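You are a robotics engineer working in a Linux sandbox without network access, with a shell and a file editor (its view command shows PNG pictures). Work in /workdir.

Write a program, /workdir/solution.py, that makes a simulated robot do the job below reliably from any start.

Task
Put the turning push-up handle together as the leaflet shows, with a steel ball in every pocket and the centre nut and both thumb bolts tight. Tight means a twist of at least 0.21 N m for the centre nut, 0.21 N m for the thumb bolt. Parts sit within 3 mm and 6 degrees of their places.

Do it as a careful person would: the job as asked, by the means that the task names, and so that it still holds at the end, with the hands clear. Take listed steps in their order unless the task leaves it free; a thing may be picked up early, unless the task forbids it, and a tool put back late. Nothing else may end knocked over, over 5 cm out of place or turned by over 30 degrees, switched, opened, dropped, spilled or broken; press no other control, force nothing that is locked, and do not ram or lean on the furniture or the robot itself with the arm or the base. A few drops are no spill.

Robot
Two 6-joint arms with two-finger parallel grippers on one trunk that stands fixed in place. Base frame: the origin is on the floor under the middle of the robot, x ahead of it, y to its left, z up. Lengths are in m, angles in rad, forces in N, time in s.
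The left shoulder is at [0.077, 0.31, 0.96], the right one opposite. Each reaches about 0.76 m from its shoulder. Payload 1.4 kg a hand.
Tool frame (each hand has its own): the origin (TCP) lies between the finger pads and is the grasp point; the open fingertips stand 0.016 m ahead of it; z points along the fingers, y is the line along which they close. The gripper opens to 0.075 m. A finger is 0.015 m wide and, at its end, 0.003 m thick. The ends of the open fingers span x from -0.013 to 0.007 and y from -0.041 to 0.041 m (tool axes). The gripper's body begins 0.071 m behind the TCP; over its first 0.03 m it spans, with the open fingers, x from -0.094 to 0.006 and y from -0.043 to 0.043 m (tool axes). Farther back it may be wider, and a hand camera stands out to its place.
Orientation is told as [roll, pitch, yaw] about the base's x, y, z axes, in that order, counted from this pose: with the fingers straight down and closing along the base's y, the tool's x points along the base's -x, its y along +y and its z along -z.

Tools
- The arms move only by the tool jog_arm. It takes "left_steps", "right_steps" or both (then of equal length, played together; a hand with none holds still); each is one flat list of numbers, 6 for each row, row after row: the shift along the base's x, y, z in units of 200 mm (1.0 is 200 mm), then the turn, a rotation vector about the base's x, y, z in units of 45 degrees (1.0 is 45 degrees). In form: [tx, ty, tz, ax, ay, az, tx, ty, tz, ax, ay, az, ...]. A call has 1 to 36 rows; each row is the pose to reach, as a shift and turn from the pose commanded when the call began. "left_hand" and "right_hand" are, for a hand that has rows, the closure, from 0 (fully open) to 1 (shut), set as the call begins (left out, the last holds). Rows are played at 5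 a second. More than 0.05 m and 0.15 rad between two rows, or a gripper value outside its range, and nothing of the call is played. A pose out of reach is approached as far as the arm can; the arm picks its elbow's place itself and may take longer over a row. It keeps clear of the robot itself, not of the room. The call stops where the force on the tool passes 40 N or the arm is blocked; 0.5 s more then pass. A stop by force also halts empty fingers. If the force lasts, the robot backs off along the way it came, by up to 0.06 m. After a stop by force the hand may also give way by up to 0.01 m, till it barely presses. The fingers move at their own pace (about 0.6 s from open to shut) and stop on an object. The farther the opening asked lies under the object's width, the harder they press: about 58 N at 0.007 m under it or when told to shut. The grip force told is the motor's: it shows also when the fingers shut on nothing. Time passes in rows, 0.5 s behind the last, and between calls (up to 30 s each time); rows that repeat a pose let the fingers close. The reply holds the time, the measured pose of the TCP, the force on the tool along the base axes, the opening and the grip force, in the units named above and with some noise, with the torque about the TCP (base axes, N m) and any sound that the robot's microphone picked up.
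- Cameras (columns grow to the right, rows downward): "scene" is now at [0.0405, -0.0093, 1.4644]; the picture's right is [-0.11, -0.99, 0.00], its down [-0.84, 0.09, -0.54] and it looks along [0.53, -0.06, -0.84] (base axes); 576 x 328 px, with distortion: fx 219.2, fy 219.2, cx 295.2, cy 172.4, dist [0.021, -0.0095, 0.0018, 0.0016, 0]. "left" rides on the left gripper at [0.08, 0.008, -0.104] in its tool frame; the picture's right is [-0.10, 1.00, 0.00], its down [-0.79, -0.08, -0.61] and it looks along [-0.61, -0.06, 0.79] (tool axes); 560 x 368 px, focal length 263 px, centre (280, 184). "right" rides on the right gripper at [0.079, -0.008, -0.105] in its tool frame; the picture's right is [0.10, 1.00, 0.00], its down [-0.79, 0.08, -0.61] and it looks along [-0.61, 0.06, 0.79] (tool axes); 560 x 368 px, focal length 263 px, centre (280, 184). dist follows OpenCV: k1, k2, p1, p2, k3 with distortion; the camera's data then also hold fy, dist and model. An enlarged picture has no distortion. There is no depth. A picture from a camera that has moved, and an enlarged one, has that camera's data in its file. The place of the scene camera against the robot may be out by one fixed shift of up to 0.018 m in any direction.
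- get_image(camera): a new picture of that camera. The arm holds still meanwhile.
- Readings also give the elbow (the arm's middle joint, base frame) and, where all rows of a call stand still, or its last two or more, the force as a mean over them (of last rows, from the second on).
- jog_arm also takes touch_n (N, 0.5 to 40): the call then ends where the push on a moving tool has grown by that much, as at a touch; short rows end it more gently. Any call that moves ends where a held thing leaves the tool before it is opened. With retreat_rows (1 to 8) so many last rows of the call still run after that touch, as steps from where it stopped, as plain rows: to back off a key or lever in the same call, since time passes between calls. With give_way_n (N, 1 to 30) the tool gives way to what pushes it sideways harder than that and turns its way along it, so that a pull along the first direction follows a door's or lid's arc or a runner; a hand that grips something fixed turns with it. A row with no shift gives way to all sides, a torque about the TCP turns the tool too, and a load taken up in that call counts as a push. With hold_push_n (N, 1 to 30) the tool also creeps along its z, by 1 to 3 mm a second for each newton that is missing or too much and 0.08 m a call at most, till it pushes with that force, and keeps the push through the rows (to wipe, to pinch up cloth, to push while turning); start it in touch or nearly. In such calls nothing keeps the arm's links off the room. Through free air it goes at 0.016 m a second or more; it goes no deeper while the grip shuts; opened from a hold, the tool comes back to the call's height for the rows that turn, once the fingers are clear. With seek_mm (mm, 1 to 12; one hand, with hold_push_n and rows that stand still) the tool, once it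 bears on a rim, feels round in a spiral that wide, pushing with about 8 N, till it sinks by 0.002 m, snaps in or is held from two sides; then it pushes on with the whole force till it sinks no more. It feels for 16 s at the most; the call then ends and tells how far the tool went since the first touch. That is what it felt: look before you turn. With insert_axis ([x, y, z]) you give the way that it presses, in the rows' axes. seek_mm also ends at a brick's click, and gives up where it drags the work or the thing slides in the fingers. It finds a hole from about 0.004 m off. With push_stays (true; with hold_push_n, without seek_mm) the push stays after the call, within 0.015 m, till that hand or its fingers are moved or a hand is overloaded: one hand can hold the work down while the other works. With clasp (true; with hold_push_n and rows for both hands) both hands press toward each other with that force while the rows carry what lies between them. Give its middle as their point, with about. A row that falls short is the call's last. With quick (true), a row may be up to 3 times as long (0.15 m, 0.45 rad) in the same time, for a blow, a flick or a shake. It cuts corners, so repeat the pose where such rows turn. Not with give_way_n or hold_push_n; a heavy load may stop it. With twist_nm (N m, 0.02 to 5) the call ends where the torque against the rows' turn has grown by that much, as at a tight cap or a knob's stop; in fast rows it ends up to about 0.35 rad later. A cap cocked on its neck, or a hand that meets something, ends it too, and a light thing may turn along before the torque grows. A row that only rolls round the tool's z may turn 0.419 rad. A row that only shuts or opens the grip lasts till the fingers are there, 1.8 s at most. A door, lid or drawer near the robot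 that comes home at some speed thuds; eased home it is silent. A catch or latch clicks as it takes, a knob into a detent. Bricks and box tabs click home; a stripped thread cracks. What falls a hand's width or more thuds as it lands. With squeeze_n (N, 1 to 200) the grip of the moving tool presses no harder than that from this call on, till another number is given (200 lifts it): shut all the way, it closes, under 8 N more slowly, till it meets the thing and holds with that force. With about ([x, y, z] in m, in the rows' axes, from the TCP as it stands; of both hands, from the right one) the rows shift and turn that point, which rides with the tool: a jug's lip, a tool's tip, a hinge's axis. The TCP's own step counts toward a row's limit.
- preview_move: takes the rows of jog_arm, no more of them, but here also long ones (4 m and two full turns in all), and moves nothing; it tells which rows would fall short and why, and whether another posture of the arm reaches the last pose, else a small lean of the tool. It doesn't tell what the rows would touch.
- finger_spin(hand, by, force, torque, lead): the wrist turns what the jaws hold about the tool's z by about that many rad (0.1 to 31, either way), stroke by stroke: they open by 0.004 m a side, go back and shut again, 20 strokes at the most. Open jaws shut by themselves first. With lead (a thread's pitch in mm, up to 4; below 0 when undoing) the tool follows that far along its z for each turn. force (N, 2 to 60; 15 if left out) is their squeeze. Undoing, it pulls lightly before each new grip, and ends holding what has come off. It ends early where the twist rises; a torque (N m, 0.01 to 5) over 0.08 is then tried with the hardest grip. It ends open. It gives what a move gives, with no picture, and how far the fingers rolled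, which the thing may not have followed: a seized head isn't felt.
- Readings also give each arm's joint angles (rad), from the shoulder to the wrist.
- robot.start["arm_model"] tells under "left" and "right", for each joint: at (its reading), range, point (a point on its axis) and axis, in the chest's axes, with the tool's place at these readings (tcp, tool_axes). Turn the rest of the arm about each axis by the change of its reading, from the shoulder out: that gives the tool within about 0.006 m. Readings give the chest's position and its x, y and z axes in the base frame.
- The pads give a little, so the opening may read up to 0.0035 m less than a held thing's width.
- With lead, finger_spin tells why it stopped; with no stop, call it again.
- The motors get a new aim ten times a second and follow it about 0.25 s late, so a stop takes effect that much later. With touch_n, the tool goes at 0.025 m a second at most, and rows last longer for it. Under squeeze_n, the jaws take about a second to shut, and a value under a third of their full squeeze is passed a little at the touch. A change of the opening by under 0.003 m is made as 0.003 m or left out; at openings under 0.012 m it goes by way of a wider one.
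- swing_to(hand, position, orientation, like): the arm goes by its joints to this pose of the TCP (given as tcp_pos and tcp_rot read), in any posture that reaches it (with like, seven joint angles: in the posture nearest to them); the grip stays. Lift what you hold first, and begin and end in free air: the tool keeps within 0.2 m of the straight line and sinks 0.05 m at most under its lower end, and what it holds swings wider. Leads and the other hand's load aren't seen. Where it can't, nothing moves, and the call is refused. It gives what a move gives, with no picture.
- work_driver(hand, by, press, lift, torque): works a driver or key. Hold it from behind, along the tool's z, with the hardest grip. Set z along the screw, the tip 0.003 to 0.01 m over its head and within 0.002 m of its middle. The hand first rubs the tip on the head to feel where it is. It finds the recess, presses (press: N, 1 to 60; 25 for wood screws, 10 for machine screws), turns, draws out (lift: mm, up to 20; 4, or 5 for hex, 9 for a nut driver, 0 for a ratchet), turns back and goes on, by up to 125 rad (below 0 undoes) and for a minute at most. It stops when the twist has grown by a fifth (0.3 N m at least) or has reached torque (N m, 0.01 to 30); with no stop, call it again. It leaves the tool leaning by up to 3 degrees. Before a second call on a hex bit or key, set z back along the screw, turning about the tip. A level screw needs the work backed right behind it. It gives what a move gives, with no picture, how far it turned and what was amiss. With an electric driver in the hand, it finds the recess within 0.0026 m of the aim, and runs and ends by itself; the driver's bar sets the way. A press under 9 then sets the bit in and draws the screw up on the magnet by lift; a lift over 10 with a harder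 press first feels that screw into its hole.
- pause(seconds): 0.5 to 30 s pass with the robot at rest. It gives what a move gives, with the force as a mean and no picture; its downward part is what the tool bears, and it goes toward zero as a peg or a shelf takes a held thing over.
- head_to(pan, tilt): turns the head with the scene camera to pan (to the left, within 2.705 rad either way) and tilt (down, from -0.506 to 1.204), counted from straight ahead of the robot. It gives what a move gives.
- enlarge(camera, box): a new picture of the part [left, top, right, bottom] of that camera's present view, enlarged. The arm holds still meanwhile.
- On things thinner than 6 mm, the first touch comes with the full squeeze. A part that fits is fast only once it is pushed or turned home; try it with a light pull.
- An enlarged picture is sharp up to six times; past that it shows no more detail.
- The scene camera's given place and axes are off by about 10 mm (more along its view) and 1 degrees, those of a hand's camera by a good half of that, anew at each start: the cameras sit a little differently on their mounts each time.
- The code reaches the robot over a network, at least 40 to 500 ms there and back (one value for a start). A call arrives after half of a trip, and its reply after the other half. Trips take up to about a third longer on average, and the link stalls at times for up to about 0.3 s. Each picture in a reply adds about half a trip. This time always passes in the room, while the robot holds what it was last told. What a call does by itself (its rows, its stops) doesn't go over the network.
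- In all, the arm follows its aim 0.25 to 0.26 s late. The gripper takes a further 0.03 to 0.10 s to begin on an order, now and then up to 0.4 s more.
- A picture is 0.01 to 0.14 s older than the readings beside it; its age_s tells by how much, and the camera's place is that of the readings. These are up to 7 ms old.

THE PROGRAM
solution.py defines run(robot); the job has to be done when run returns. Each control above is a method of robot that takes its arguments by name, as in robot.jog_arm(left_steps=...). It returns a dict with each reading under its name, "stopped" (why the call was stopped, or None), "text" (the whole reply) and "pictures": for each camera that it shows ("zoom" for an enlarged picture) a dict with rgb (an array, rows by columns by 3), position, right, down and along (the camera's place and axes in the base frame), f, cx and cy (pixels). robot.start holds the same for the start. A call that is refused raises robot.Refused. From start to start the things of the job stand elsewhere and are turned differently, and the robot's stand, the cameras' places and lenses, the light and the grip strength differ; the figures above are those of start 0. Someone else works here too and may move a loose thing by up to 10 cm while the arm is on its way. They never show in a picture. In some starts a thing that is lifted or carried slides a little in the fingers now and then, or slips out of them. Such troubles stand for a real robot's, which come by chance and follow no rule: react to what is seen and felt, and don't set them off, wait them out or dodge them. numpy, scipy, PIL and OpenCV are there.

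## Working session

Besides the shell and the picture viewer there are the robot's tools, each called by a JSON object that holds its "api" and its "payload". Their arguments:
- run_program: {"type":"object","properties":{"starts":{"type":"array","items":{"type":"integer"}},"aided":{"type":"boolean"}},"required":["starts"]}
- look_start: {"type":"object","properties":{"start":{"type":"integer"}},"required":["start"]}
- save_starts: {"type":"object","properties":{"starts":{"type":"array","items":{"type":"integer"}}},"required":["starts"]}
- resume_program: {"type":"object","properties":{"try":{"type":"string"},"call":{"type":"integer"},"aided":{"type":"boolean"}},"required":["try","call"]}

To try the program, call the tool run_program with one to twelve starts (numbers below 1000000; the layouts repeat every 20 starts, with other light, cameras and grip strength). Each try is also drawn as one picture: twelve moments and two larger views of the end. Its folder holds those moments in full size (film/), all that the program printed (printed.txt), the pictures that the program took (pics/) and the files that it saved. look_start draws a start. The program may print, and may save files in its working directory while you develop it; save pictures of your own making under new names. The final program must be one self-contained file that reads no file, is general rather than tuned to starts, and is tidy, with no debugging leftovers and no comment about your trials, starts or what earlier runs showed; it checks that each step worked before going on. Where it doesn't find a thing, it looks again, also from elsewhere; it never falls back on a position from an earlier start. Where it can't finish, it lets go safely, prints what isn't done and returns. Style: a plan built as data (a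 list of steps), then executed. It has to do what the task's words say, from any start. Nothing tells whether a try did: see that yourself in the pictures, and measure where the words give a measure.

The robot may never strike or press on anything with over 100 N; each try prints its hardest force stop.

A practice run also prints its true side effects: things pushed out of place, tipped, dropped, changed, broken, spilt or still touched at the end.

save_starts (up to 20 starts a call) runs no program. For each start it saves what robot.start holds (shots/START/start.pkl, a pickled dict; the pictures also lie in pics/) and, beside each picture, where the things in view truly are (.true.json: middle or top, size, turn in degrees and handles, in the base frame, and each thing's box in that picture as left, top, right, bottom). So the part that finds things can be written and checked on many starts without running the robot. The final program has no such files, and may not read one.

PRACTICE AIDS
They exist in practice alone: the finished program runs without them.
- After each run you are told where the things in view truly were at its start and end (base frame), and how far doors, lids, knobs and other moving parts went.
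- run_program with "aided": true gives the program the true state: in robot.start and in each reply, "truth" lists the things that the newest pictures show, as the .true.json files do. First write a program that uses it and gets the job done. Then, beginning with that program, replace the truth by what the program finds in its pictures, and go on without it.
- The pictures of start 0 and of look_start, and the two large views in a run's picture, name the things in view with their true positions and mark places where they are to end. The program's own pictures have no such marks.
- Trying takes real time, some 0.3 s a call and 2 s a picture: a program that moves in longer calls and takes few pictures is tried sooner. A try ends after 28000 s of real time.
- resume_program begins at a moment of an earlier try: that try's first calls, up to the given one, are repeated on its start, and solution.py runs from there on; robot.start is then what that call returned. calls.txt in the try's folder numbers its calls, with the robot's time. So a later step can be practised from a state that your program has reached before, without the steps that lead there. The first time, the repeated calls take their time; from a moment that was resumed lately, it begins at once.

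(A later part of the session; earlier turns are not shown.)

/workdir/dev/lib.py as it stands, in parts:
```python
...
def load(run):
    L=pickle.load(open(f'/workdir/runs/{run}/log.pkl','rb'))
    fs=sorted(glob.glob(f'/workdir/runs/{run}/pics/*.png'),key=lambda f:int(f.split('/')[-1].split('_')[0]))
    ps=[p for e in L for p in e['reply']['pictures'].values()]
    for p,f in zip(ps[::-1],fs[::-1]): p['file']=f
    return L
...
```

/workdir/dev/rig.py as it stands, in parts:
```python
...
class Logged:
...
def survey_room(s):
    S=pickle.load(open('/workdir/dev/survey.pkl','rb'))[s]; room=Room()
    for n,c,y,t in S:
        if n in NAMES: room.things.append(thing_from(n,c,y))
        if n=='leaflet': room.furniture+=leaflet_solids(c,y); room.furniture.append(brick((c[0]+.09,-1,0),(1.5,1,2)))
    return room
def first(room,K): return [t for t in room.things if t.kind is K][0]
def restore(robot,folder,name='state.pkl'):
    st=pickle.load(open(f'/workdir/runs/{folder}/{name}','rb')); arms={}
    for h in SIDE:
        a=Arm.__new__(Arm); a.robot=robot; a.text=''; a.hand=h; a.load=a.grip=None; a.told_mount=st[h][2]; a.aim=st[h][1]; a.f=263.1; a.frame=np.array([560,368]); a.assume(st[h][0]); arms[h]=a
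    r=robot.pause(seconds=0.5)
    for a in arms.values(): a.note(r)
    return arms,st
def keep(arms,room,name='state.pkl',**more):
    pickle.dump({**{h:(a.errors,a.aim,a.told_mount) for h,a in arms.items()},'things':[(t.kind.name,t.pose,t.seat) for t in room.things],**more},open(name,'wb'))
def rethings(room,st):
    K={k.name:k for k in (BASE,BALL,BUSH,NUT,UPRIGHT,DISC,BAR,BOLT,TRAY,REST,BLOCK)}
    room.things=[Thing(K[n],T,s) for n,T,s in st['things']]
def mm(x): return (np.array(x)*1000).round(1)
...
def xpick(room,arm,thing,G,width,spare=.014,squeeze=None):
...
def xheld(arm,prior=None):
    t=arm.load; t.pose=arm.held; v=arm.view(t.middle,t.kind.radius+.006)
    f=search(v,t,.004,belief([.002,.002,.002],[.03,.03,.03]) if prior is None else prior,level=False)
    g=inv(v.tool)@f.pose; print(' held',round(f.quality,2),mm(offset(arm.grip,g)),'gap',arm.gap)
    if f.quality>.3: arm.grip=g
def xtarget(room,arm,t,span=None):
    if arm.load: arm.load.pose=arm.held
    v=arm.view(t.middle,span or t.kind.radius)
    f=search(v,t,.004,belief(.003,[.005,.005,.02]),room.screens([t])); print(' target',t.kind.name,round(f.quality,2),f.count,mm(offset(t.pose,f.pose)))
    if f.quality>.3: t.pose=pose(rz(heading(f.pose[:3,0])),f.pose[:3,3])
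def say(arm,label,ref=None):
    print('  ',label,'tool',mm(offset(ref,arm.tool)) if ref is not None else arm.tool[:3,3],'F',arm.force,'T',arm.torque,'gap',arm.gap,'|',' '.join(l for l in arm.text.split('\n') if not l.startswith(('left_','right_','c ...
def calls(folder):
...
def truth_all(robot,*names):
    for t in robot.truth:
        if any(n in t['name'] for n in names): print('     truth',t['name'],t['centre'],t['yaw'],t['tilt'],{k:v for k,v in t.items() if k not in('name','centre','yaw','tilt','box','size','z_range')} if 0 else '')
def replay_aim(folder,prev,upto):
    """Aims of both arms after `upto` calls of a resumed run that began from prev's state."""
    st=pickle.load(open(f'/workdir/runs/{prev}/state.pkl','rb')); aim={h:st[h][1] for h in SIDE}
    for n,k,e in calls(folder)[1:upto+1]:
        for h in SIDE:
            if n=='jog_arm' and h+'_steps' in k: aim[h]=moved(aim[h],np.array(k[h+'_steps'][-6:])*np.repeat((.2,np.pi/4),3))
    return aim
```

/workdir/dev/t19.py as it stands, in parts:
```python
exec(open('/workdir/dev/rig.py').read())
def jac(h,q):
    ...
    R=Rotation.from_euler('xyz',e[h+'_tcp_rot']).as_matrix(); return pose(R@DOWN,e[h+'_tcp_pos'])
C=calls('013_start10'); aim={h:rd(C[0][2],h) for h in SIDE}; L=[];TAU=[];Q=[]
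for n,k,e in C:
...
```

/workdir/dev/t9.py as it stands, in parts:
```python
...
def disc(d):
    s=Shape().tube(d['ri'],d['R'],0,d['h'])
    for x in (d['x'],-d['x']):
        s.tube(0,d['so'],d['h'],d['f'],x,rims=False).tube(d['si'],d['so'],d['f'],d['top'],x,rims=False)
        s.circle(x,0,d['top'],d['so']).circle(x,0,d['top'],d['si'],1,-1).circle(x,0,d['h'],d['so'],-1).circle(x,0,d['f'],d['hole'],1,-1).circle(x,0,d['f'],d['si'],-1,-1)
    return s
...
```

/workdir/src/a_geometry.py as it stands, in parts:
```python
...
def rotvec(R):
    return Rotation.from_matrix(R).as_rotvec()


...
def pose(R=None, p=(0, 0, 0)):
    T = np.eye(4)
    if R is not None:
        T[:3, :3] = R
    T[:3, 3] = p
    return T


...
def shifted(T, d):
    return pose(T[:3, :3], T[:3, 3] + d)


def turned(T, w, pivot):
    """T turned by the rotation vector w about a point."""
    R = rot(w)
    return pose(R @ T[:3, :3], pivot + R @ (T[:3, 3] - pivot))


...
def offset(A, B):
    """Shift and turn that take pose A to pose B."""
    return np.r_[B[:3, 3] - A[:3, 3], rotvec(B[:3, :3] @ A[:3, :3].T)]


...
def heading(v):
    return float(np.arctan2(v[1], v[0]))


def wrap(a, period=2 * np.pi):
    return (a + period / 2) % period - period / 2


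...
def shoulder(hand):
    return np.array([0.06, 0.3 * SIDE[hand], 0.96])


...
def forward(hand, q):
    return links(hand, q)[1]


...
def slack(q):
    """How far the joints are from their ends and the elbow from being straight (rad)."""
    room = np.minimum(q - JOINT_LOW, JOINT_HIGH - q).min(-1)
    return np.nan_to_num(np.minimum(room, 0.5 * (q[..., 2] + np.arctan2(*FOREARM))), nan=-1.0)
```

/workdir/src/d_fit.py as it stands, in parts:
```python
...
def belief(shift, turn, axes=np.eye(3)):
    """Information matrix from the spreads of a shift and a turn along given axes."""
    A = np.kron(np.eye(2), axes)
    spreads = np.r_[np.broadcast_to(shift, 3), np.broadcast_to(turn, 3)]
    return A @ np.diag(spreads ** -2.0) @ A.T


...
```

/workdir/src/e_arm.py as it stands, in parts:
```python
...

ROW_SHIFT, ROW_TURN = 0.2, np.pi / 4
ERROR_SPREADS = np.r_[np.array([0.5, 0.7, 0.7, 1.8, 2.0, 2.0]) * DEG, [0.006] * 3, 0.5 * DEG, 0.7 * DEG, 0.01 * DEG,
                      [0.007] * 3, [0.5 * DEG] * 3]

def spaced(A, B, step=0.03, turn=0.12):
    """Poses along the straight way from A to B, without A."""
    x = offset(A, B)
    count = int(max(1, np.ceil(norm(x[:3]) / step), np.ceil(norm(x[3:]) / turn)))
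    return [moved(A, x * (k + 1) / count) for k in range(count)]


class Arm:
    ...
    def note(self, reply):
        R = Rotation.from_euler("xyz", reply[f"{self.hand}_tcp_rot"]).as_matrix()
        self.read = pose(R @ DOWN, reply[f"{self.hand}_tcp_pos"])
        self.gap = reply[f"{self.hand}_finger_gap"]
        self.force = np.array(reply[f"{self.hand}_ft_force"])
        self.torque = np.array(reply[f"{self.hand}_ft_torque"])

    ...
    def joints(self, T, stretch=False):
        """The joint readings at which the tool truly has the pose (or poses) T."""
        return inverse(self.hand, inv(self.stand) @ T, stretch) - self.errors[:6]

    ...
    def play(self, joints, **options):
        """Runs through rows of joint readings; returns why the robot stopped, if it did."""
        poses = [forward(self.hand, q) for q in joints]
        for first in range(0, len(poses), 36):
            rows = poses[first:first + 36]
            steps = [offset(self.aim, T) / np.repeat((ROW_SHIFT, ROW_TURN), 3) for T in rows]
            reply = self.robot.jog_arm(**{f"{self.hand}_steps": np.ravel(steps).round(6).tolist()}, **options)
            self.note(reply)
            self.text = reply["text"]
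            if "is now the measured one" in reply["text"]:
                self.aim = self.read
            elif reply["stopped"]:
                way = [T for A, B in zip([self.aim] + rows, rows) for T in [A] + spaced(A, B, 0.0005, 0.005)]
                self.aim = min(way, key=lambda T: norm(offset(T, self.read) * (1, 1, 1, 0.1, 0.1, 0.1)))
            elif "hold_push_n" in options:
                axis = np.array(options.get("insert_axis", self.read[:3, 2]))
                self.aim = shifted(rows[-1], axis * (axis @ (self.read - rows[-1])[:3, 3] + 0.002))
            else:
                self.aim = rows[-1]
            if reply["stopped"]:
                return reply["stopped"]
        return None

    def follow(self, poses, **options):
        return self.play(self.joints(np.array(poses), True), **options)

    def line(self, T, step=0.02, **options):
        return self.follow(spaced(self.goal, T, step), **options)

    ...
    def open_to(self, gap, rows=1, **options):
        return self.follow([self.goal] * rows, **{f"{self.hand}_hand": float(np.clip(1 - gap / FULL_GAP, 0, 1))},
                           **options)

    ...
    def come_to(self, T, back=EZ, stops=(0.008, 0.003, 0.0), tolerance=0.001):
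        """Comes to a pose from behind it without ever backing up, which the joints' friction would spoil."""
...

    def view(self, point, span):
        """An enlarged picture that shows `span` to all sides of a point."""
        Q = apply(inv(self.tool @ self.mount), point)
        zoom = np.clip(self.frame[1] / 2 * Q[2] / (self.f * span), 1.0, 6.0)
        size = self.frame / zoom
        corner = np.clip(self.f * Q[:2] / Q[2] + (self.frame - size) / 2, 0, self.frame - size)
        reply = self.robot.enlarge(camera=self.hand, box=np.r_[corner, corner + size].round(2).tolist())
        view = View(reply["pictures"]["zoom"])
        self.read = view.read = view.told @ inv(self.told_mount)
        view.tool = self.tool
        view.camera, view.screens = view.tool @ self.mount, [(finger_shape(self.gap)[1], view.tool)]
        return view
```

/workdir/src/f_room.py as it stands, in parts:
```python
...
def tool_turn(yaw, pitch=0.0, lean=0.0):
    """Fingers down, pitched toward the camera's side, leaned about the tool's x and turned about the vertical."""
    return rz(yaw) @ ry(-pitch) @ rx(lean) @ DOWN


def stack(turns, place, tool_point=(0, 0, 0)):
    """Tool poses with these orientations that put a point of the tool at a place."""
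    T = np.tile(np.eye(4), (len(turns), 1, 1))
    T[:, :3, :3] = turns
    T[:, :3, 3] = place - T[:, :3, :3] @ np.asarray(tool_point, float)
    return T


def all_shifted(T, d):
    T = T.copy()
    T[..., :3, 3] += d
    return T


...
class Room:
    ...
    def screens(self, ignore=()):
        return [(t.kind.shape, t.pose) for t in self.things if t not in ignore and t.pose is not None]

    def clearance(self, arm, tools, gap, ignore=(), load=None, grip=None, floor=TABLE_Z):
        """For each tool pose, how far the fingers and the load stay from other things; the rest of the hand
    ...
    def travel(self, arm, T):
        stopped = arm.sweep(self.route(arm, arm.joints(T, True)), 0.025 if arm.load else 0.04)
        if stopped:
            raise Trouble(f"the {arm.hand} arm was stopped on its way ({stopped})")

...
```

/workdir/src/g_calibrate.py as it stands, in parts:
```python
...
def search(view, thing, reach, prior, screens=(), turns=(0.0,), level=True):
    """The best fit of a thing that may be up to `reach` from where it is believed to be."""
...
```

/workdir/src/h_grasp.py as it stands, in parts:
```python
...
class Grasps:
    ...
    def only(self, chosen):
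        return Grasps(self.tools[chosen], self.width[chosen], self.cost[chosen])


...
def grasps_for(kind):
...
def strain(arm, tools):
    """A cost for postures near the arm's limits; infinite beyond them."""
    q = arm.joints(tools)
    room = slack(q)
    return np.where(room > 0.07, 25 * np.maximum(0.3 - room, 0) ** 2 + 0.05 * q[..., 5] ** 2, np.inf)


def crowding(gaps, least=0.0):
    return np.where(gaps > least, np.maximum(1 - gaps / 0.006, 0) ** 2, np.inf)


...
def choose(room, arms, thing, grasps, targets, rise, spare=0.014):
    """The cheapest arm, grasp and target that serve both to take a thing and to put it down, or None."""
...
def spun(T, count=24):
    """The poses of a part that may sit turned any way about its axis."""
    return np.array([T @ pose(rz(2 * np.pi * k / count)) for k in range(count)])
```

```bash
cd /workdir; python - <<'E'
s=open('src/e_arm.py').read()
s=s.replace('''                self.aim = shifted(rows[-1], axis * (axis @ (self.read - rows[-1])[:3, 3] + 0.002))
''','''                depth = axis @ (self.read - rows[-1])[:3, 3] - axis @ self.force / STIFFNESS
                self.aim = shifted(rows[-1], depth * axis)
''').replace('ROW_SHIFT, ROW_TURN = 0.2, np.pi / 4\n','ROW_SHIFT, ROW_TURN = 0.2, np.pi / 4\nSTIFFNESS = 340.0\n')
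s=s.replace('''    def view(self''','''    def let_up(self, height, back=EZ):
        """Takes the push off and draws back into free air, where the commanded pose is found anew."""
        start = self.read[:3, 3]
        lacking = height + (self.read - self.aim)[:3, 3] @ back + 0.003
        for _ in range(4):
            self.play_poses(spaced(self.aim, shifted(self.aim, lacking * back), 0.012))
            lacking = height - (self.read[:3, 3] - start) @ back
            if lacking < min(0.004, height / 2):
                break
            lacking += max(self.force @ back, 0) / STIFFNESS
        self.aim = shifted(self.read, 0.003 * EZ)

    def view(self''')
s=s.replace('''        poses = [forward(self.hand, q) for q in joints]
''','''        return self.play_poses([forward(self.hand, q) for q in joints], **options)

    def play_poses(self, poses, **options):
''')
open('src/e_arm.py','w').write(s)
E
cat >> dev/rig.py <<'E'
def xupright_tools(room,arm,point,ahead,gap,ignore=(),yaws=range(-180,180,10)):
    tools=stack(np.array([tool_turn(y*DEG) for y in yaws]),point,(0.0005,0,ahead))
    c=np.maximum(strain(arm,tools),strain(arm,all_shifted(tools,.03*EZ)))+crowding(room.clearance(arm,tools,gap,ignore),-.002)
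    return tools[c.argmin()],c.min()
def xspin(arm,**k):
    r=arm.robot.finger_spin(hand=arm.hand,**k); arm.note(r); arm.text=r['text']; arm.aim=arm.read; return r
E
cat > solution.py <<'E'
exec(open('/workdir/dev/rig.py').read())
def run(robot):
    robot=Logged(robot); room=survey_room(10)
    arms,st=restore(robot,'013_start10'); st=pickle.load(open('/workdir/runs/014_start10/state.pkl','rb')); rethings(room,st); base=first(room,BASE); disc=first(room,DISC)
    for h,a in replay_aim('014_start10','013_start10',27).items(): arms[h].aim=a
    arm=arms['right']
    def show(l):
        say(arm,l,T0); arm.view(base.middle+.02*EZ,.04); truth_all(robot,'disc')
    arm.open_to(.046,3); arm.line(shifted(arm.goal,.04*EZ)); arm.open_to(.026,1)
    T0,c=xupright_tools(room,arm,disc.pose[:3,3]+.008*EZ,.016,.026,[disc]); print(c,arm.joints(T0))
    room.travel(arm,shifted(T0,.03*EZ)); xtarget(room,arm,disc); T0[:3,3]=disc.pose[:3,3]+.024*EZ
    show('over'); arm.come_to(shifted(T0,.003*EZ)); show('near')
    for f in (4,8,15):
        arm.follow([arm.goal]*15,hold_push_n=f); show(f'push {f}')
    arm.let_up(.03); show('end'); disc.pose[2,3]=base.pose[2,3]+.028; xtarget(room,arm,disc)
    t=first(room,NUT); seat=lambda: shifted(base.pose,.038*EZ); t.pose[:3,3]=[ 0.3292,-0.1094,0.7413]
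    g=grasps_for(NUT); g=g.only(g.tools[:,2,2]<-.999)
    c,arm2,G,w,tg=choose(room,[arm],t,g,spun(seat()),.04)
    xpick(room,arm,t,G,w,squeeze=200); say(arm,'lifted')
    def T(up,d=(0,0,0)): return pose(tg[:3,:3],seat()[:3,3]+up*EZ+d)@inv(arm.grip)
    room.travel(arm,T(.04)); xheld(arm); xtarget(room,arm,disc); xtarget(room,arm,base)
    arm.come_to(T(.02)); xheld(arm); xtarget(room,arm,base); say(arm,'over',T(0)); truth_all(robot,'nut','base')
    keep(arms,room,grip=arm.grip,hand=arm.hand,tg=tg); print('checkpoint',robot.n)
    for k in range(4):
        arm.line(shifted(arm.goal,-.004*EZ),.001); say(arm,'down',T(0)); xheld(arm); truth_all(robot,'nut')
    r=xspin(arm,by=6.3,lead=1.25); print(r['text'],{k:v for k,v in r.items() if not k.startswith(('left','right','text','truth'))}); say(arm,'spun',T(0)); arm.view(t.middle,.03); truth_all(robot,'nut','base','disc')
E
```

```text
(no output)
```

{"api": "resume_program", "payload": {"try": "014_start10", "call": 225, "aided": true}}

```text
start 10: the program ran to its end; ended at 483 s after 52 calls; force stops 0; side effects: push nut is still touched; picture: runs/018_start10/film.png
truly, at the start (base frame, m): handle base middle [0.48, -0.025, 0.767], turned -90.0 degrees; steel ball middle [0.29, 0.172, 0.748], turned 173.0 degrees; steel ball middle [0.336, 0.04, 0.748], turned 17.0 degrees; steel ball middle [0.391, 0.312, 0.748], turned 170.0 degrees; steel ball middle [0.477, 0.204, 0.748], turned -116.0 degrees; steel ball middle [0.346, 0.172, 0.756], turned -14.0 degrees; steel ball middle [0.305, -0.012, 0.748], turned 50.0 degrees; bronze bush middle [0.494, 0.101, 0.753], turned -49.0 degrees; turning disc middle [0.377, -0.262, 0.753], turned 4.0 degrees; grip bar middle [0.653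, -0.262, 0.756], turned 82.0 degrees; upright middle [0.344, 0.285, 0.77], turned -175.0 degrees; upright middle [0.48, 0.252, 0.77], turned 96.0 degrees; centre nut middle [0.332, -0.107, 0.748], turned 3.0 degrees; thumb bolt middle [0.607, -0.155, 0.749], turned 20.0 degrees; thumb bolt middle [0.552, -0.341, 0.749], turned -86.0 degrees; leaflet middle [0.654, 0.115, 0.882], turned -90.0 degrees
truly, at the end (base frame, m): handle base middle [0.48, -0.025, 0.767], turned -90.0 degrees; steel ball middle [0.437, 0.001, 0.76], turned 165.0 degrees; bronze bush middle [0.481, -0.024, 0.765], turned 121.0 degrees; turning disc middle [0.481, -0.024, 0.783], turned 31.0 degrees; grip bar middle [0.653, -0.262, 0.756], turned 82.0 degrees; upright middle [0.344, 0.285, 0.77], turned -175.0 degrees; upright middle [0.48, 0.252, 0.77], turned 96.0 degrees; centre nut middle [0.48, -0.025, 0.794], turned 30.0 degrees; leaflet middle [0.654, 0.115, 0.882], turned -90.0 degrees; pencil middle [0.37, 0.7, 0.964], turned -100.0 degrees
 [ 1.  -1.3 16.7 -0.1 -0.5 -3.6] F [0.4 0.9 0.7] T [-0.01  0.04 -0.02] gap 0.0299 | right joints allow a turn about the tool's z of: [0.698, -0.524]
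 held 0.82 [ 0.  -0.  -0.  -0.4 -0.6 -1.4] gap 0.0299
     truth centre nut [0.48, -0.026, 0.802] 60.0 0 
   down tool [ 0.6 -1.3 13.5  0.7 -0.7 -2.1] F [-1.6 -1.4  0.2] T [-0.03  0.03  0.02] gap 0.0299 | right joints allow a turn about the tool's z of: [0.698, -0.524]
 held 0.81 [ 0.   0.  -0.  -1.   0.1  2.3] gap 0.0299
     truth centre nut [0.48, -0.026, 0.799] 60.0 0 
   down tool [ 1.2 -0.7  9.7  0.1  0.2 -4.4] F [-0.5 -0.3  1.1] T [-0.03  0.04 -0.02] gap 0.0299 | right joints allow a turn about the tool's z of: [0.698, -0.524]
 held 0.8 [ 0.1 -0.  -0.1  2.   1.8 -0.8] gap 0.0299
     truth centre nut [0.48, -0.025, 0.795] 60.0 0 
   down tool [ 1.  -0.5  9.2 -0.3 -4.7 -3.6] F [5.7 5.  1.5] T [-0.31  0.51 -0.01] gap 0.0299 | right joints allow a turn about the tool's z of: [0.698, -0.524]
 held 0.81 [-0.  -0.   0.1  0.8  4.  -0.8] gap 0.0299
     truth centre nut [0.48, -0.025, 0.794] 60.0 0 
clock: 482.3
left_tcp_pos: [0.2558, 0.4008, 0.9975]
left_tcp_rot: [-0.03, -0.047, -0.037]
left_ft_force: [0.9, -0.3, 0.5]
left_ft_torque: [0.01, 0.01, 0.01]
left_finger_gap: 0.0349
left_grip_force: 0.0
left_joint angles: [-0.422, -0.073, 0.0, 1.82, 1.365, 1.524, -0.459]
left_elbow: [0.061, 0.2999, 1.223]
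right_tcp_pos: [0.4803, -0.0237, 0.8036]
right_tcp_rot: [-0.031, -0.009, 1.501]
right_ft_force: [-5.8, -4.1, -0.7]
right_ft_torque: [-0.03, 0.1, 0.05]
right_finger_gap: 0.0302
right_grip_force: 16.0
right_joint angles: [0.653, 1.264, 0.0, 0.529, 1.319, 1.585, -0.85]
right_elbow: [0.276, -0.135, 1.0402]
chest position: [-0.0, -0.0001, 0.9599]
chest axes: [[1.0, 0.0, 0.0], [0.0, 1.0, 0.0], [0.0, 0.0, 1.0]]
head pan, tilt: [0.108, 1.087]
fingers rolled: 0.541
strokes: 2
stopped: the arm has no room for the strokes {'stopped': 'the arm has no room for the strokes', 'clock': 482.3, 'chest position': [-0.0, -0.0001, 0.9599], 'chest axes': [[1.0, 0.0, 0.0], [0.0, 1.0, 0.0], [0.0, 0.0, 1.0]], 'head pan, tilt': [0.108, 1.087], 'fingers rolled': 0.541, 'strokes': 2, 'pictures': {}}
   spun tool [  -0.    -3.3    4.9  -14.3   -2.3 -616.9] F [-5.8 -4.1 -0.7] T [-0.03  0.1   0.05] gap 0.0302 | fingers rolled: 0.541 strokes: 2 stopped: the arm has no room for the strokes
     truth handle base [0.48, -0.025, 0.767] -90.0 0 
     truth turning disc [0.481, -0.024, 0.783] 31.0 1 
     truth centre nut [0.48, -0.025, 0.794] 30.0 0
```

```bash
cd /workdir; cat runs/018_start10/printed.txt | cut -c1-330
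```

```text
1.5461707955295116 [ 0.4997  1.0511 -0.608  -0.4752 -0.0041 -1.5285]
 target disc 0.89 450 [ 0.2 -0.3 -0.2 -3.3 -0.9  0.9]
   over tool [-0.8  1.  30.4  0.6 -3.  11.6] F [-0.7  0.8  0.2] T [0.   0.   0.04] gap 0.0263 | right joints allow a turn about the tool's z of: [0.524, -0.698]
     truth turning disc [0.48, -0.026, 0.788] 31.0 0 
   near tool [-0.2 -0.3  2.2  0.4  0.2  0.9] F [-0.8 -0.4  1.9] T [-0.05 -0.01  0.  ] gap 0.0263 | right joints allow a turn about the tool's z of: [0.524, -0.873]
     truth turning disc [0.48, -0.026, 0.788] 31.0 0 
   push 4 tool [ 0.1  0.3  0.   1.9 -0.2  2.9] F [-1.5 -2.7  4.9] T [-0.07  0.01 -0.02] gap 0.0263 | right joints allow a turn about the tool's z of: [0.524, -0.873]
     truth turning disc [0.48, -0.025, 0.787] 31.0 0 
   push 8 tool [ 0.7  1.4 -3.7  9.7 -1.3  4.7] F [-2.1 -2.6  8. ] T [-0.13  0.06 -0.02] gap 0.0263 | right joints allow a turn about the tool's z of: [0.524, -0.873]
     truth turning disc [0.481, -0.024, 0.784] 31.0 1 
   push 15 tool [ 0.6  2.6 -5.9 20.   4.9  5.3] F [-1.9 -1.9 14.4] T [-0.27  0.11  0.  ] gap 0.0263 | right joints allow a turn about the tool's z of: [0.524, -1.047]
     truth turning disc [0.481, -0.024, 0.783] 31.0 1 
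   end tool [ 1.2  1.7 22.9 10.2 15.2  0.4] F [ 1.6  0.6 -0.2] T [0.1  0.   0.03] gap 0.0263 | right joints allow a turn about the tool's z of: [0.524, -0.698]
     truth turning disc [0.481, -0.024, 0.783] 31.0 1 
 target disc 0.92 449 [-0.3  3.2  1.7  0.8 -4.2  1.9]
 look nut 0.95 [-0.2 -0.1  0.2 -0.9  0.5 48.4] ([0.332, -0.107, 0.748], 3.0, 0) [ 0.329  -0.1095  0.7415]
 look nut 0.92 [ 0.1 -0.1 -0.1 -0.7  0.6  2.4] ([0.332, -0.107, 0.748], 3.0, 0) [ 0.3291 -0.1096  0.7414]
 at grasp [-0.3 -0.1 -0.4  1.2  2.9  4.2]
 gap 0.0299 
   lifted tool [ 0.3276 -0.1105  0.7959] F [-0.4 -0.7 -1.4] T [ 0.06 -0.04 -0.01] gap 0.0299 | right joints allow a turn about the tool's z of: [2.618, -1.571]
 held 0.82 [-0.5  0.3  0.1 -5.8  3.5 -0.4] gap 0.0299
 target disc 0.9 465 [ 2.  -2.4  0.1  6.1 -3.5 -2.3]
 target base 0.92 69 [ 0.4 -0.3  0.2 -0.3  0.  -0. ]
 held 0.8 [ 0.1  0.  -0.2 -0.8  0.8  3.2] gap 0.0299
 target base 0.94 39 [-0.6  0.5  0.   0.1 -0.3  0. ]
   over tool [ 0.7 -1.8 19.3 -3.6  1.3 -2.2] F [ 1.4  0.7 -1.6] T [-0.01  0.03  0.05] gap 0.0299 | right joints allow a turn about the tool's z of: [0.698, -0.524]
     truth handle base [0.48, -0.025, 0.767] -90.0 0 
     truth centre nut [0.48, -0.026, 0.804] 60.0 0 
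checkpoint 42
   down tool [ 1.  -1.3 16.7 -0.1 -0.5 -3.6] F [0.4 0.9 0.7] T [-0.01  0.04 -0.02] gap 0.0299 | right joints allow a turn about the tool's z of: [0.698, -0.524]
 held 0.82 [ 0.  -0.  -0.  -0.4 -0.6 -1.4] gap 0.0299
     truth centre nut [0.48, -0.026, 0.802] 60.0 0 
   down tool [ 0.6 -1.3 13.5  0.7 -0.7 -2.1] F [-1.6 -1.4  0.2] T [-0.03  0.03  0.02] gap 0.0299 | right joints allow a turn about the tool's z of: [0.698, -0.524]
 held 0.81 [ 0.   0.  -0.  -1.   0.1  2.3] gap 0.0299
     truth centre nut [0.48, -0.026, 0.799] 60.0 0 
   down tool [ 1.2 -0.7  9.7  0.1  0.2 -4.4] F [-0.5 -0.3  1.1] T [-0.03  0.04 -0.02] gap 0.0299 | right joints allow a turn about the tool's z of: [0.698, -0.524]
 held 0.8 [ 0.1 -0.  -0.1  2.   1.8 -0.8] gap 0.0299
     truth centre nut [0.48, -0.025, 0.795] 60.0 0 
   down tool [ 1.  -0.5  9.2 -0.3 -4.7 -3.6] F [5.7 5.  1.5] T [-0.31  0.51 -0.01] gap 0.0299 | right joints allow a turn about the tool's z of: [0.698, -0.524]
 held 0.81 [-0.  -0.   0.1  0.8  4.  -0.8] gap 0.0299
     truth centre nut [0.48, -0.025, 0.794] 60.0 0 
clock: 482.3
left_tcp_pos: [0.2558, 0.4008, 0.9975]
left_tcp_rot: [-0.03, -0.047, -0.037]
left_ft_force: [0.9, -0.3, 0.5]
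left_ft_torque: [0.01, 0.01, 0.01]
left_finger_gap: 0.0349
left_grip_force: 0.0
left_joint angles: [-0.422, -0.073, 0.0, 1.82, 1.365, 1.524, -0.459]
left_elbow: [0.061, 0.2999, 1.223]
right_tcp_pos: [0.4803, -0.0237, 0.8036]
right_tcp_rot: [-0.031, -0.009, 1.501]
right_ft_force: [-5.8, -4.1, -0.7]
right_ft_torque: [-0.03, 0.1, 0.05]
right_finger_gap: 0.0302
right_grip_force: 16.0
right_joint angles: [0.653, 1.264, 0.0, 0.529, 1.319, 1.585, -0.85]
right_elbow: [0.276, -0.135, 1.0402]
chest position: [-0.0, -0.0001, 0.9599]
chest axes: [[1.0, 0.0, 0.0], [0.0, 1.0, 0.0], [0.0, 0.0, 1.0]]
head pan, tilt: [0.108, 1.087]
fingers rolled: 0.541
strokes: 2
stopped: the arm has no room for the strokes {'stopped': 'the arm has no room for the strokes', 'clock': 482.3, 'chest position': [-0.0, -0.0001, 0.9599], 'chest axes': [[1.0, 0.0, 0.0], [0.0, 1.0, 0.0], [0.0, 0.0, 1.0]], 'head pan, tilt': [0.108, 1.087], 'fingers rolled': 0.541, 'strokes': 2, 'pictures': {}}
   spun tool [  -0.    -3.3    4.9  -14.3   -2.3 -616.9] F [-5.8 -4.1 -0.7] T [-0.03  0.1   0.05] gap 0.0302 | fingers rolled: 0.541 strokes: 2 stopped: the arm has no room for the strokes
     truth handle base [0.48, -0.025, 0.767] -90.0 0 
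     truth turning disc [0.481, -0.024, 0.783] 31.0 1 
     truth centre nut [0.48, -0.025, 0.794] 30.0 0 
```

```bash
cd /workdir; cat > solution.py <<'E'
exec(open('/workdir/dev/rig.py').read())
def run(robot):
    robot=Logged(robot); room=survey_room(10)
    arms,st=restore(robot,'018_start10'); rethings(room,st); base=first(room,BASE); disc=first(room,DISC); t=first(room,NUT)
    arm=arms['right']; arm.load,arm.grip=t,st['grip']; tg=st['tg']; seat=lambda: shifted(base.pose,.038*EZ)
    def T(up,d=(0,0,0)): return pose(tg[:3,:3],seat()[:3,3]+up*EZ+d)@inv(arm.grip)
    arm.line(shifted(arm.goal,-.016*EZ),.001); say(arm,'down',T(0)); xheld(arm); truth_all(robot,'nut')
    t.pose=arm.held; arm.load=None; arm.open_to(.04,3); arm.line(shifted(arm.goal,.02*EZ)); xtarget(room,arm,t); truth_all(robot,'nut')
    out=heading(t.middle-shoulder('right')); lobe=heading(t.pose[:3,0])
    y0=out+60*DEG; y0+=wrap(lobe-y0,60*DEG)
    def at(yaw,z): return stack([tool_turn(yaw,12*DEG)],np.r_[t.pose[:2,3],z+.011],(0.0005,0,.010))[0]
    z=t.pose[2,3]; print(slack(arm.joints(np.array([at(y0-a,z) for a in np.linspace(0,2.1,8)]))))
    room.travel(arm,at(y0,z+.015)); arm.come_to(at(y0,z)); 
    for k in range(8):
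        arm.follow([at(y0,z-.006)]*4+[at(y0-a,z-.006) for a in np.linspace(0,120*DEG,16)[1:]],right_hand=1.0,squeeze_n=20,twist_nm=.2); say(arm,'turned',at(y0-120*DEG,z))
        arm.open_to(.04,3)
        arm.follow([at(y0-a,z) for a in np.linspace(120*DEG,0,16)[1:]]); say(arm,'back',at(y0,z)); v=arm.view(t.middle,.03); truth_all(robot,'nut','base')
        f=search(v,t,.004,belief(.003,[.02,.02,.2]),room.screens([t]),(0,.3,-.3)); print('    fit',round(f.quality,2),mm(offset(t.pose,f.pose)))
    keep(arms,room,y0=y0,z=z); print('checkpoint',robot.n)
E
```

```text
(no output)
```

{"api": "resume_program", "payload": {"try": "018_start10", "call": 267, "aided": true}}

```text
start 10: the program ran to its end; ended at 567 s after 43 calls; force stops 0; side effects: none; picture: runs/019_start10/film.png
truly, at the start (base frame, m): handle base middle [0.48, -0.025, 0.767], turned -90.0 degrees; steel ball middle [0.29, 0.172, 0.748], turned 173.0 degrees; steel ball middle [0.336, 0.04, 0.748], turned 17.0 degrees; steel ball middle [0.391, 0.312, 0.748], turned 170.0 degrees; steel ball middle [0.477, 0.204, 0.748], turned -116.0 degrees; steel ball middle [0.346, 0.172, 0.756], turned -14.0 degrees; steel ball middle [0.305, -0.012, 0.748], turned 50.0 degrees; bronze bush middle [0.494, 0.101, 0.753], turned -49.0 degrees; turning disc middle [0.377, -0.262, 0.753], turned 4.0 degrees; grip bar middle [0.653, -0.262, 0.756], turned 82.0 degrees; upright middle [0.344, 0.285, 0.77], turned -175.0 degrees; upright middle [0.48, 0.252, 0.77], turned 96.0 degrees; centre nut middle [0.332, -0.107, 0.748], turned 3.0 degrees; thumb bolt middle [0.607, -0.155, 0.749], turned 20.0 degrees; thumb bolt middle [0.552, -0.341, 0.749], turned -86.0 degrees; leaflet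 middle [0.654, 0.115, 0.882], turned -90.0 degrees
truly, at the end (base frame, m): handle base middle [0.481, -0.025, 0.767], turned -90.0 degrees; steel ball middle [0.437, 0.001, 0.76], turned 165.0 degrees; bronze bush middle [0.481, -0.024, 0.765], turned 121.0 degrees; turning disc middle [0.482, -0.024, 0.783], turned 31.0 degrees; upright middle [0.344, 0.285, 0.77], turned -175.0 degrees; upright middle [0.48, 0.252, 0.77], turned 96.0 degrees; centre nut middle [0.481, -0.025, 0.791], turned -164.0 degrees; thumb bolt middle [0.607, -0.155, 0.749], turned 20.0 degrees; leaflet middle [0.654, 0.115, 0.882], turned -90.0 degrees; pencil middle [0.37, 0.7, 0.964], turned -100.0 degrees

    fit 0.79 [-1.1  2.4 -2.   4.  -2.  77.9]
   turned tool [-6.5  0.9 -7.8  8.   5.4 15.8] F [-5.2 -1.4  0.7] T [-0.1  -0.1   0.09] gap 0.0302 | right joints allow a turn about the tool's z of: [1.396, -2.618]
   back tool [ 2.  -1.7 -0.5 15.3  0.5 -6.5] F [-6.5 -4.1  0.1] T [-0.01 -0.07 -0.06] gap 0.0403 | right joints allow a turn about the tool's z of: [0.698, -0.524]
     truth handle base [0.481, -0.025, 0.767] -90.0 0 
     truth centre nut [0.481, -0.025, 0.792] -52.0 0 
    fit 0.79 [ -0.9   1.7  -2.9   2.9  -1.  134.5]
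   turned tool [-6.   1.2 -5.1  3.1  3.3 12.8] F [-5.2 -1.6 -0.2] T [ 0.11 -0.02  0.06] gap 0.0302 | right joints allow a turn about the tool's z of: [1.396, -2.618]
   back tool [ 0.9 -1.8  0.3 16.   5.5 -1.8] F [-5.9 -2.9  0. ] T [-0.01 -0.08 -0.03] gap 0.04 | right joints allow a turn about the tool's z of: [0.873, -0.524]
     truth handle base [0.481, -0.025, 0.767] -90.0 0 
     truth centre nut [0.481, -0.025, 0.792] -170.0 0 
    fit 0.8 [ -0.8   1.3  -3.4   2.6  -2.1 169.8]
   turned tool [-5.8  1.  -6.8 10.3 -1.4 21.4] F [-0.9  0.9  0.8] T [-0.1  -0.13  0.06] gap 0.0299 | right joints allow a turn about the tool's z of: [1.396, -2.618]
   back tool [ 2.  -2.5 -0.2 12.8  7.  -5.1] F [-8.4 -4.6 -0.5] T [-0.02 -0.12 -0.06] gap 0.04 | right joints allow a turn about the tool's z of: [0.698, -0.524]
     truth handle base [0.481, -0.025, 0.767] -90.0 0 
     truth centre nut [0.481, -0.025, 0.791] 73.0 0 
    fit 0.84 [ -0.7   1.5  -3.7   2.1  -9.9 217.3]
   turned tool [-6.8  1.9 -4.9  8.9  3.4 14. ] F [4.9 4.1 2.1] T [0.08 0.07 0.1 ] gap 0.0295 | right joints allow a turn about the tool's z of: [1.396, -2.618]
   back tool [ 0.1 -1.7 -1.6 11.7  6.3 -8. ] F [-8.3 -4.6 -0.6] T [ 0.04 -0.07 -0.04] gap 0.0396 | right joints allow a turn about the tool's z of: [0.698, -0.524]
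     truth handle base [0.481, -0.025, 0.767] -90.0 0 
     truth centre nut [0.481, -0.025, 0.791] -45.0 0 
    fit 0.83 [ -0.7   2.2  -4.    2.3  -3.1 264.3]
   turned tool [-6.4  1.1 -5.9  9.9  7.4 12.1] F [-7.4 -4.2  0.5] T [ 0.15 -0.02  0.1 ] gap 0.0295 | right joints allow a turn about the tool's z of: [1.396, -2.618]
   back tool [ 1.6 -1.8  1.  12.5  1.1 -9. ] F [-3.3 -2.5  0.1] T [-0.01 -0.04 -0.05] gap 0.0396 | right joints allow a turn about the tool's z of: [0.698, -0.524]
     truth handle base [0.481, -0.025, 0.767] -90.0 0 
     truth centre nut [0.481, -0.025, 0.791] -164.0 0 
    fit 0.82 [ -1.2   2.5  -5.    2.  -12.3 284.1]
checkpoint 43
```

```bash
cd /workdir; cat runs/019_start10/printed.txt | sed 's/right joints allow a turn about the tool.s z of//' | cut -c1-260
```

```text
   down tool [ 1.  -0.4  8.5  1.2 -0.8 -3.6] F [2.4 2.6 2.6] T [-0.25  0.41  0.04] gap 0.0299 | : [0.698, -0.524]
 held 0.81 [ 0.  -0.   0.   0.3  3.7 -2.8] gap 0.0299
     truth centre nut [0.481, -0.025, 0.794] 60.0 0 
 target nut 0.86 390 [-0.3 -0.2  0.8 -2.4  2.6  1.2]
     truth centre nut [0.481, -0.025, 0.794] 60.0 0 
[0.3443 0.3585 0.3705 0.3796 0.3852 0.3871 0.3855 0.3802]
   turned tool [-3.1  1.2 -6.   6.3 -8.6 13.7] F [-3.2 -1.7 -0.6] T [-0.05 -0.03  0.08] gap 0.0302 | : [1.396, -2.618]
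   back tool [ 1.5 -1.   0.4 13.5  4.   0.3] F [-8.4 -5.2  0.6] T [ 0.09 -0.06 -0.03] gap 0.0403 | : [0.698, -0.524]
     truth handle base [0.481, -0.025, 0.767] -90.0 0 
     truth centre nut [0.481, -0.025, 0.794] -59.0 0 
    fit 0.8 [-1.   1.7 -1.8  2.2 -0.4 14.3]
   turned tool [-6.7  1.1 -4.9  8.   3.4 12.8] F [-6.2 -3.9  1.7] T [0.05 0.   0.08] gap 0.0306 | : [1.396, -2.618]
   back tool [ 1.7 -2.3  1.2 15.4  0.5 -6.5] F [-2.6 -1.7  0.4] T [-0.01 -0.07 -0.07] gap 0.0396 | : [0.698, -0.524]
     truth handle base [0.481, -0.025, 0.767] -90.0 0 
     truth centre nut [0.481, -0.025, 0.793] -178.0 0 
    fit 0.81 [-1.   0.9 -2.1  2.   0.9 35.8]
   turned tool [-6.1  0.9 -4.   7.2  0.5 18.7] F [-4.2 -2.2  0.4] T [ 0.03 -0.03  0.08] gap 0.0306 | : [1.396, -2.618]
   back tool [ 1.1 -1.5  1.1 13.3  3.8 -7.7] F [-5.3 -3.8 -0.6] T [ 0.04 -0.08 -0.05] gap 0.0403 | : [0.698, -0.524]
     truth handle base [0.481, -0.025, 0.767] -90.0 0 
     truth centre nut [0.481, -0.025, 0.793] 64.0 0 
    fit 0.79 [-1.1  2.4 -2.   4.  -2.  77.9]
   turned tool [-6.5  0.9 -7.8  8.   5.4 15.8] F [-5.2 -1.4  0.7] T [-0.1  -0.1   0.09] gap 0.0302 | : [1.396, -2.618]
   back tool [ 2.  -1.7 -0.5 15.3  0.5 -6.5] F [-6.5 -4.1  0.1] T [-0.01 -0.07 -0.06] gap 0.0403 | : [0.698, -0.524]
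     truth handle base [0.481, -0.025, 0.767] -90.0 0 
     truth centre nut [0.481, -0.025, 0.792] -52.0 0 
    fit 0.79 [ -0.9   1.7  -2.9   2.9  -1.  134.5]
   turned tool [-6.   1.2 -5.1  3.1  3.3 12.8] F [-5.2 -1.6 -0.2] T [ 0.11 -0.02  0.06] gap 0.0302 | : [1.396, -2.618]
   back tool [ 0.9 -1.8  0.3 16.   5.5 -1.8] F [-5.9 -2.9  0. ] T [-0.01 -0.08 -0.03] gap 0.04 | : [0.873, -0.524]
     truth handle base [0.481, -0.025, 0.767] -90.0 0 
     truth centre nut [0.481, -0.025, 0.792] -170.0 0 
    fit 0.8 [ -0.8   1.3  -3.4   2.6  -2.1 169.8]
   turned tool [-5.8  1.  -6.8 10.3 -1.4 21.4] F [-0.9  0.9  0.8] T [-0.1  -0.13  0.06] gap 0.0299 | : [1.396, -2.618]
   back tool [ 2.  -2.5 -0.2 12.8  7.  -5.1] F [-8.4 -4.6 -0.5] T [-0.02 -0.12 -0.06] gap 0.04 | : [0.698, -0.524]
     truth handle base [0.481, -0.025, 0.767] -90.0 0 
     truth centre nut [0.481, -0.025, 0.791] 73.0 0 
    fit 0.84 [ -0.7   1.5  -3.7   2.1  -9.9 217.3]
   turned tool [-6.8  1.9 -4.9  8.9  3.4 14. ] F [4.9 4.1 2.1] T [0.08 0.07 0.1 ] gap 0.0295 | : [1.396, -2.618]
   back tool [ 0.1 -1.7 -1.6 11.7  6.3 -8. ] F [-8.3 -4.6 -0.6] T [ 0.04 -0.07 -0.04] gap 0.0396 | : [0.698, -0.524]
     truth handle base [0.481, -0.025, 0.767] -90.0 0 
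     truth centre nut [0.481, -0.025, 0.791] -45.0 0 
    fit 0.83 [ -0.7   2.2  -4.    2.3  -3.1 264.3]
   turned tool [-6.4  1.1 -5.9  9.9  7.4 12.1] F [-7.4 -4.2  0.5] T [ 0.15 -0.02  0.1 ] gap 0.0295 | : [1.396, -2.618]
   back tool [ 1.6 -1.8  1.  12.5  1.1 -9. ] F [-3.3 -2.5  0.1] T [-0.01 -0.04 -0.05] gap 0.0396 | : [0.698, -0.524]
     truth handle base [0.481, -0.025, 0.767] -90.0 0 
     truth centre nut [0.481, -0.025, 0.791] -164.0 0 
    fit 0.82 [ -1.2   2.5  -5.    2.  -12.3 284.1]
checkpoint 43
```

```bash
cd /workdir; sed -i "s/if not l.startswith(('left_','right_','chest','head pan','clock'))/if not l.startswith(('left','right','chest','head pan','clock'))/" dev/rig.py; cat > solution.py <<'E'
exec(open('/workdir/dev/rig.py').read())
def run(robot):
    robot=Logged(robot); room=survey_room(10)
    arms,st=restore(robot,'019_start10'); rethings(room,st); base=first(room,BASE); disc=first(room,DISC); t=first(room,NUT)
    arm=arms['right']; y0=st['y0']; z=st['z']-.003; c=t.pose[:2,3]+(-.001,.002); fix=np.zeros(3)
    def at(yaw,z): return stack([tool_turn(yaw,12*DEG)],np.r_[c,z+.011],(0.0005,0,.010))[0]
    for k in range(16):
        arm.follow([at(y0,z-.003)]*4,right_hand=1.0,squeeze_n=20); A=arm.tool; T0=arm.torque
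        s=arm.follow([at(y0-a,z-.003) for a in np.linspace(0,120*DEG,16)[1:]],twist_nm=.15); B=arm.tool
        D=B@inv(A); ax=np.linalg.lstsq(np.eye(2)-D[:2,:2],D[:2,3]+D[:2,2]*(z+.011),rcond=None)[0]
        say(arm,f'turned {rotvec(D[:3,:3])[2]/DEG:.0f} axis {mm(ax-c)} T0 {T0[2]}',at(y0-120*DEG,z))
        if s: break
        c=c+.7*(ax-c); z-=.0004
        arm.open_to(.04,3)
        arm.follow([shifted(at(y0-a,z),fix*a/2.1*0+fix) for a in np.linspace(120*DEG,0,16)[1:]]); e=(arm.tool-at(y0,z))[:3,3]; print('     back',mm(e)); fix-=.5*e
    arm.view(t.middle,.05); truth_all(robot,'nut','base','disc')
    keep(arms,room,c=c,z=z); print('checkpoint',robot.n)
    arm.follow([arm.goal]*2,squeeze_n=200,right_hand=1.0); say(arm,'hard',B)
    for k in range(14):
        arm.follow(spaced(arm.goal,turned(arm.goal,-.04*EZ,np.r_[c,z]),1,.02)); say(arm,'more',B); arm.view(t.middle,.05); truth_all(robot,'nut','base')
E
```

```text
(no output)
```

{"api": "resume_program", "payload": {"try": "019_start10", "call": 310, "aided": true}}

```text
start 10: the program ran to its end; ended at 710 s after 73 calls; force stops 0; side effects: push nut is still touched; picture: runs/020_start10/film.png
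truly, at the start (base frame, m): handle base middle [0.48, -0.025, 0.767], turned -90.0 degrees; steel ball middle [0.29, 0.172, 0.748], turned 173.0 degrees; steel ball middle [0.336, 0.04, 0.748], turned 17.0 degrees; steel ball middle [0.391, 0.312, 0.748], turned 170.0 degrees; steel ball middle [0.477, 0.204, 0.748], turned -116.0 degrees; steel ball middle [0.346, 0.172, 0.756], turned -14.0 degrees; steel ball middle [0.305, -0.012, 0.748], turned 50.0 degrees; bronze bush middle [0.494, 0.101, 0.753], turned -49.0 degrees; turning disc middle [0.377, -0.262, 0.753], turned 4.0 degrees; grip bar middle [0.653, -0.262, 0.756], turned 82.0 degrees; upright middle [0.344, 0.285, 0.77], turned -175.0 degrees; upright middle [0.48, 0.252, 0.77], turned 96.0 degrees; centre nut middle [0.332, -0.107, 0.748], turned 3.0 degrees; thumb bolt middle [0.607, -0.155, 0.749], turned 20.0 degrees; thumb bolt middle [0.552, -0.341, 0.749], turned -86.0 degrees; leaflet middle [0.654, 0.115, 0.882], turned -90.0 degrees
truly, at the end (base frame, m): handle base middle [0.481, -0.022, 0.767], turned -109.0 degrees; bronze bush middle [0.481, -0.022, 0.765], turned 108.0 degrees; turning disc middle [0.482, -0.021, 0.783], turned 18.0 degrees; upright middle [0.344, 0.285, 0.77], turned -175.0 degrees; upright middle [0.48, 0.252, 0.77], turned 96.0 degrees; centre nut middle [0.481, -0.022, 0.786], turned 29.0 degrees; thumb bolt middle [0.607, -0.155, 0.749], turned 20.0 degrees; leaflet middle [0.654, 0.115, 0.882], turned -90.0 degrees; pencil middle [0.37, 0.7, 0.964], turned -100.0 degrees
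0292 | 
     truth handle base [0.481, -0.024, 0.767] -92.0 0 
     truth centre nut [0.481, -0.024, 0.786] 53.0 0 
   more tool [  -0.8    1.3   -0.3   -0.1    0.7 -123.4] F [-3.5 -2.8  0.5] T [0.03 0.18 0.2 ] gap 0.0292 | 
     truth handle base [0.481, -0.024, 0.767] -93.0 0 
     truth centre nut [0.481, -0.024, 0.786] 51.0 0 
   more tool [  -0.1    0.4   -0.    -1.1    0.1 -163.3] F [ 1.3  0.  -0.5] T [-0.03 -0.04  0.25] gap 0.0292 | 
     truth handle base [0.481, -0.024, 0.767] -93.0 0 
     truth centre nut [0.481, -0.024, 0.786] 49.0 0 
   more tool [  -0.6    0.3   -0.1   -1.2   -0.4 -200.3] F [2.7 0.9 0.9] T [-0.01  0.    0.28] gap 0.0292 | 
     truth handle base [0.481, -0.024, 0.767] -95.0 0 
     truth centre nut [0.481, -0.024, 0.786] 47.0 0 
   more tool [  -1.7    1.7   -0.4   -4.4   -1.3 -238.2] F [-2.2 -3.   1.6] T [0.1  0.12 0.48] gap 0.0292 | 
     truth handle base [0.48, -0.023, 0.767] -96.0 0 
     truth centre nut [0.48, -0.023, 0.786] 44.0 0 
   more tool [  -1.4    1.2   -0.4    0.6   -1.5 -278.2] F [-0.6 -2.5  0.7] T [0.04 0.06 0.39] gap 0.0292 | 
     truth handle base [0.48, -0.023, 0.767] -98.0 0 
     truth centre nut [0.48, -0.023, 0.786] 42.0 0 
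   more tool [  -1.3    0.6   -0.2   -0.7   -0.3 -319.7] F [1.8 1.2 0.5] T [0.01 0.   0.29] gap 0.0292 | 
     truth handle base [0.48, -0.023, 0.767] -99.0 0 
     truth centre nut [0.48, -0.023, 0.786] 40.0 0 
   more tool [  -1.2    0.8   -0.2    0.1    0.9 -362.3] F [2.2 0.9 0.7] T [-0.04 -0.01  0.29] gap 0.0292 | 
     truth handle base [0.48, -0.023, 0.767] -102.0 0 
     truth centre nut [0.48, -0.023, 0.786] 38.0 0 
   more tool [  -1.2    1.1   -0.3   -0.     0.1 -406.2] F [ 0.7 -0.6 -0.5] T [-0.07  0.01  0.25] gap 0.0292 | 
     truth handle base [0.481, -0.023, 0.767] -104.0 0 
     truth centre nut [0.481, -0.023, 0.786] 35.0 0 
   more tool [  -0.8    1.1   -0.2   -1.     0.3 -444.9] F [-1.4 -0.6 -0.5] T [0.04 0.05 0.19] gap 0.0292 | 
     truth handle base [0.481, -0.022, 0.767] -106.0 0 
     truth centre nut [0.481, -0.022, 0.786] 33.0 0 
   more tool [  -0.8    1.3   -0.1   -1.    -0.6 -484.9] F [2.2 1.7 0.2] T [-0.07 -0.01  0.3 ] gap 0.0292 | 
     truth handle base [0.481, -0.022, 0.767] -108.0 0 
     truth centre nut [0.481, -0.022, 0.786] 31.0 0 
   more tool [  -1.     1.5   -0.3   -0.8   -1.2 -512.9] F [3.  0.3 1. ] T [0.12 0.07 0.38] gap 0.0292 | 
     truth handle base [0.481, -0.022, 0.767] -109.0 0 
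     truth centre nut [0.481, -0.022, 0.786] 29.0 0
```

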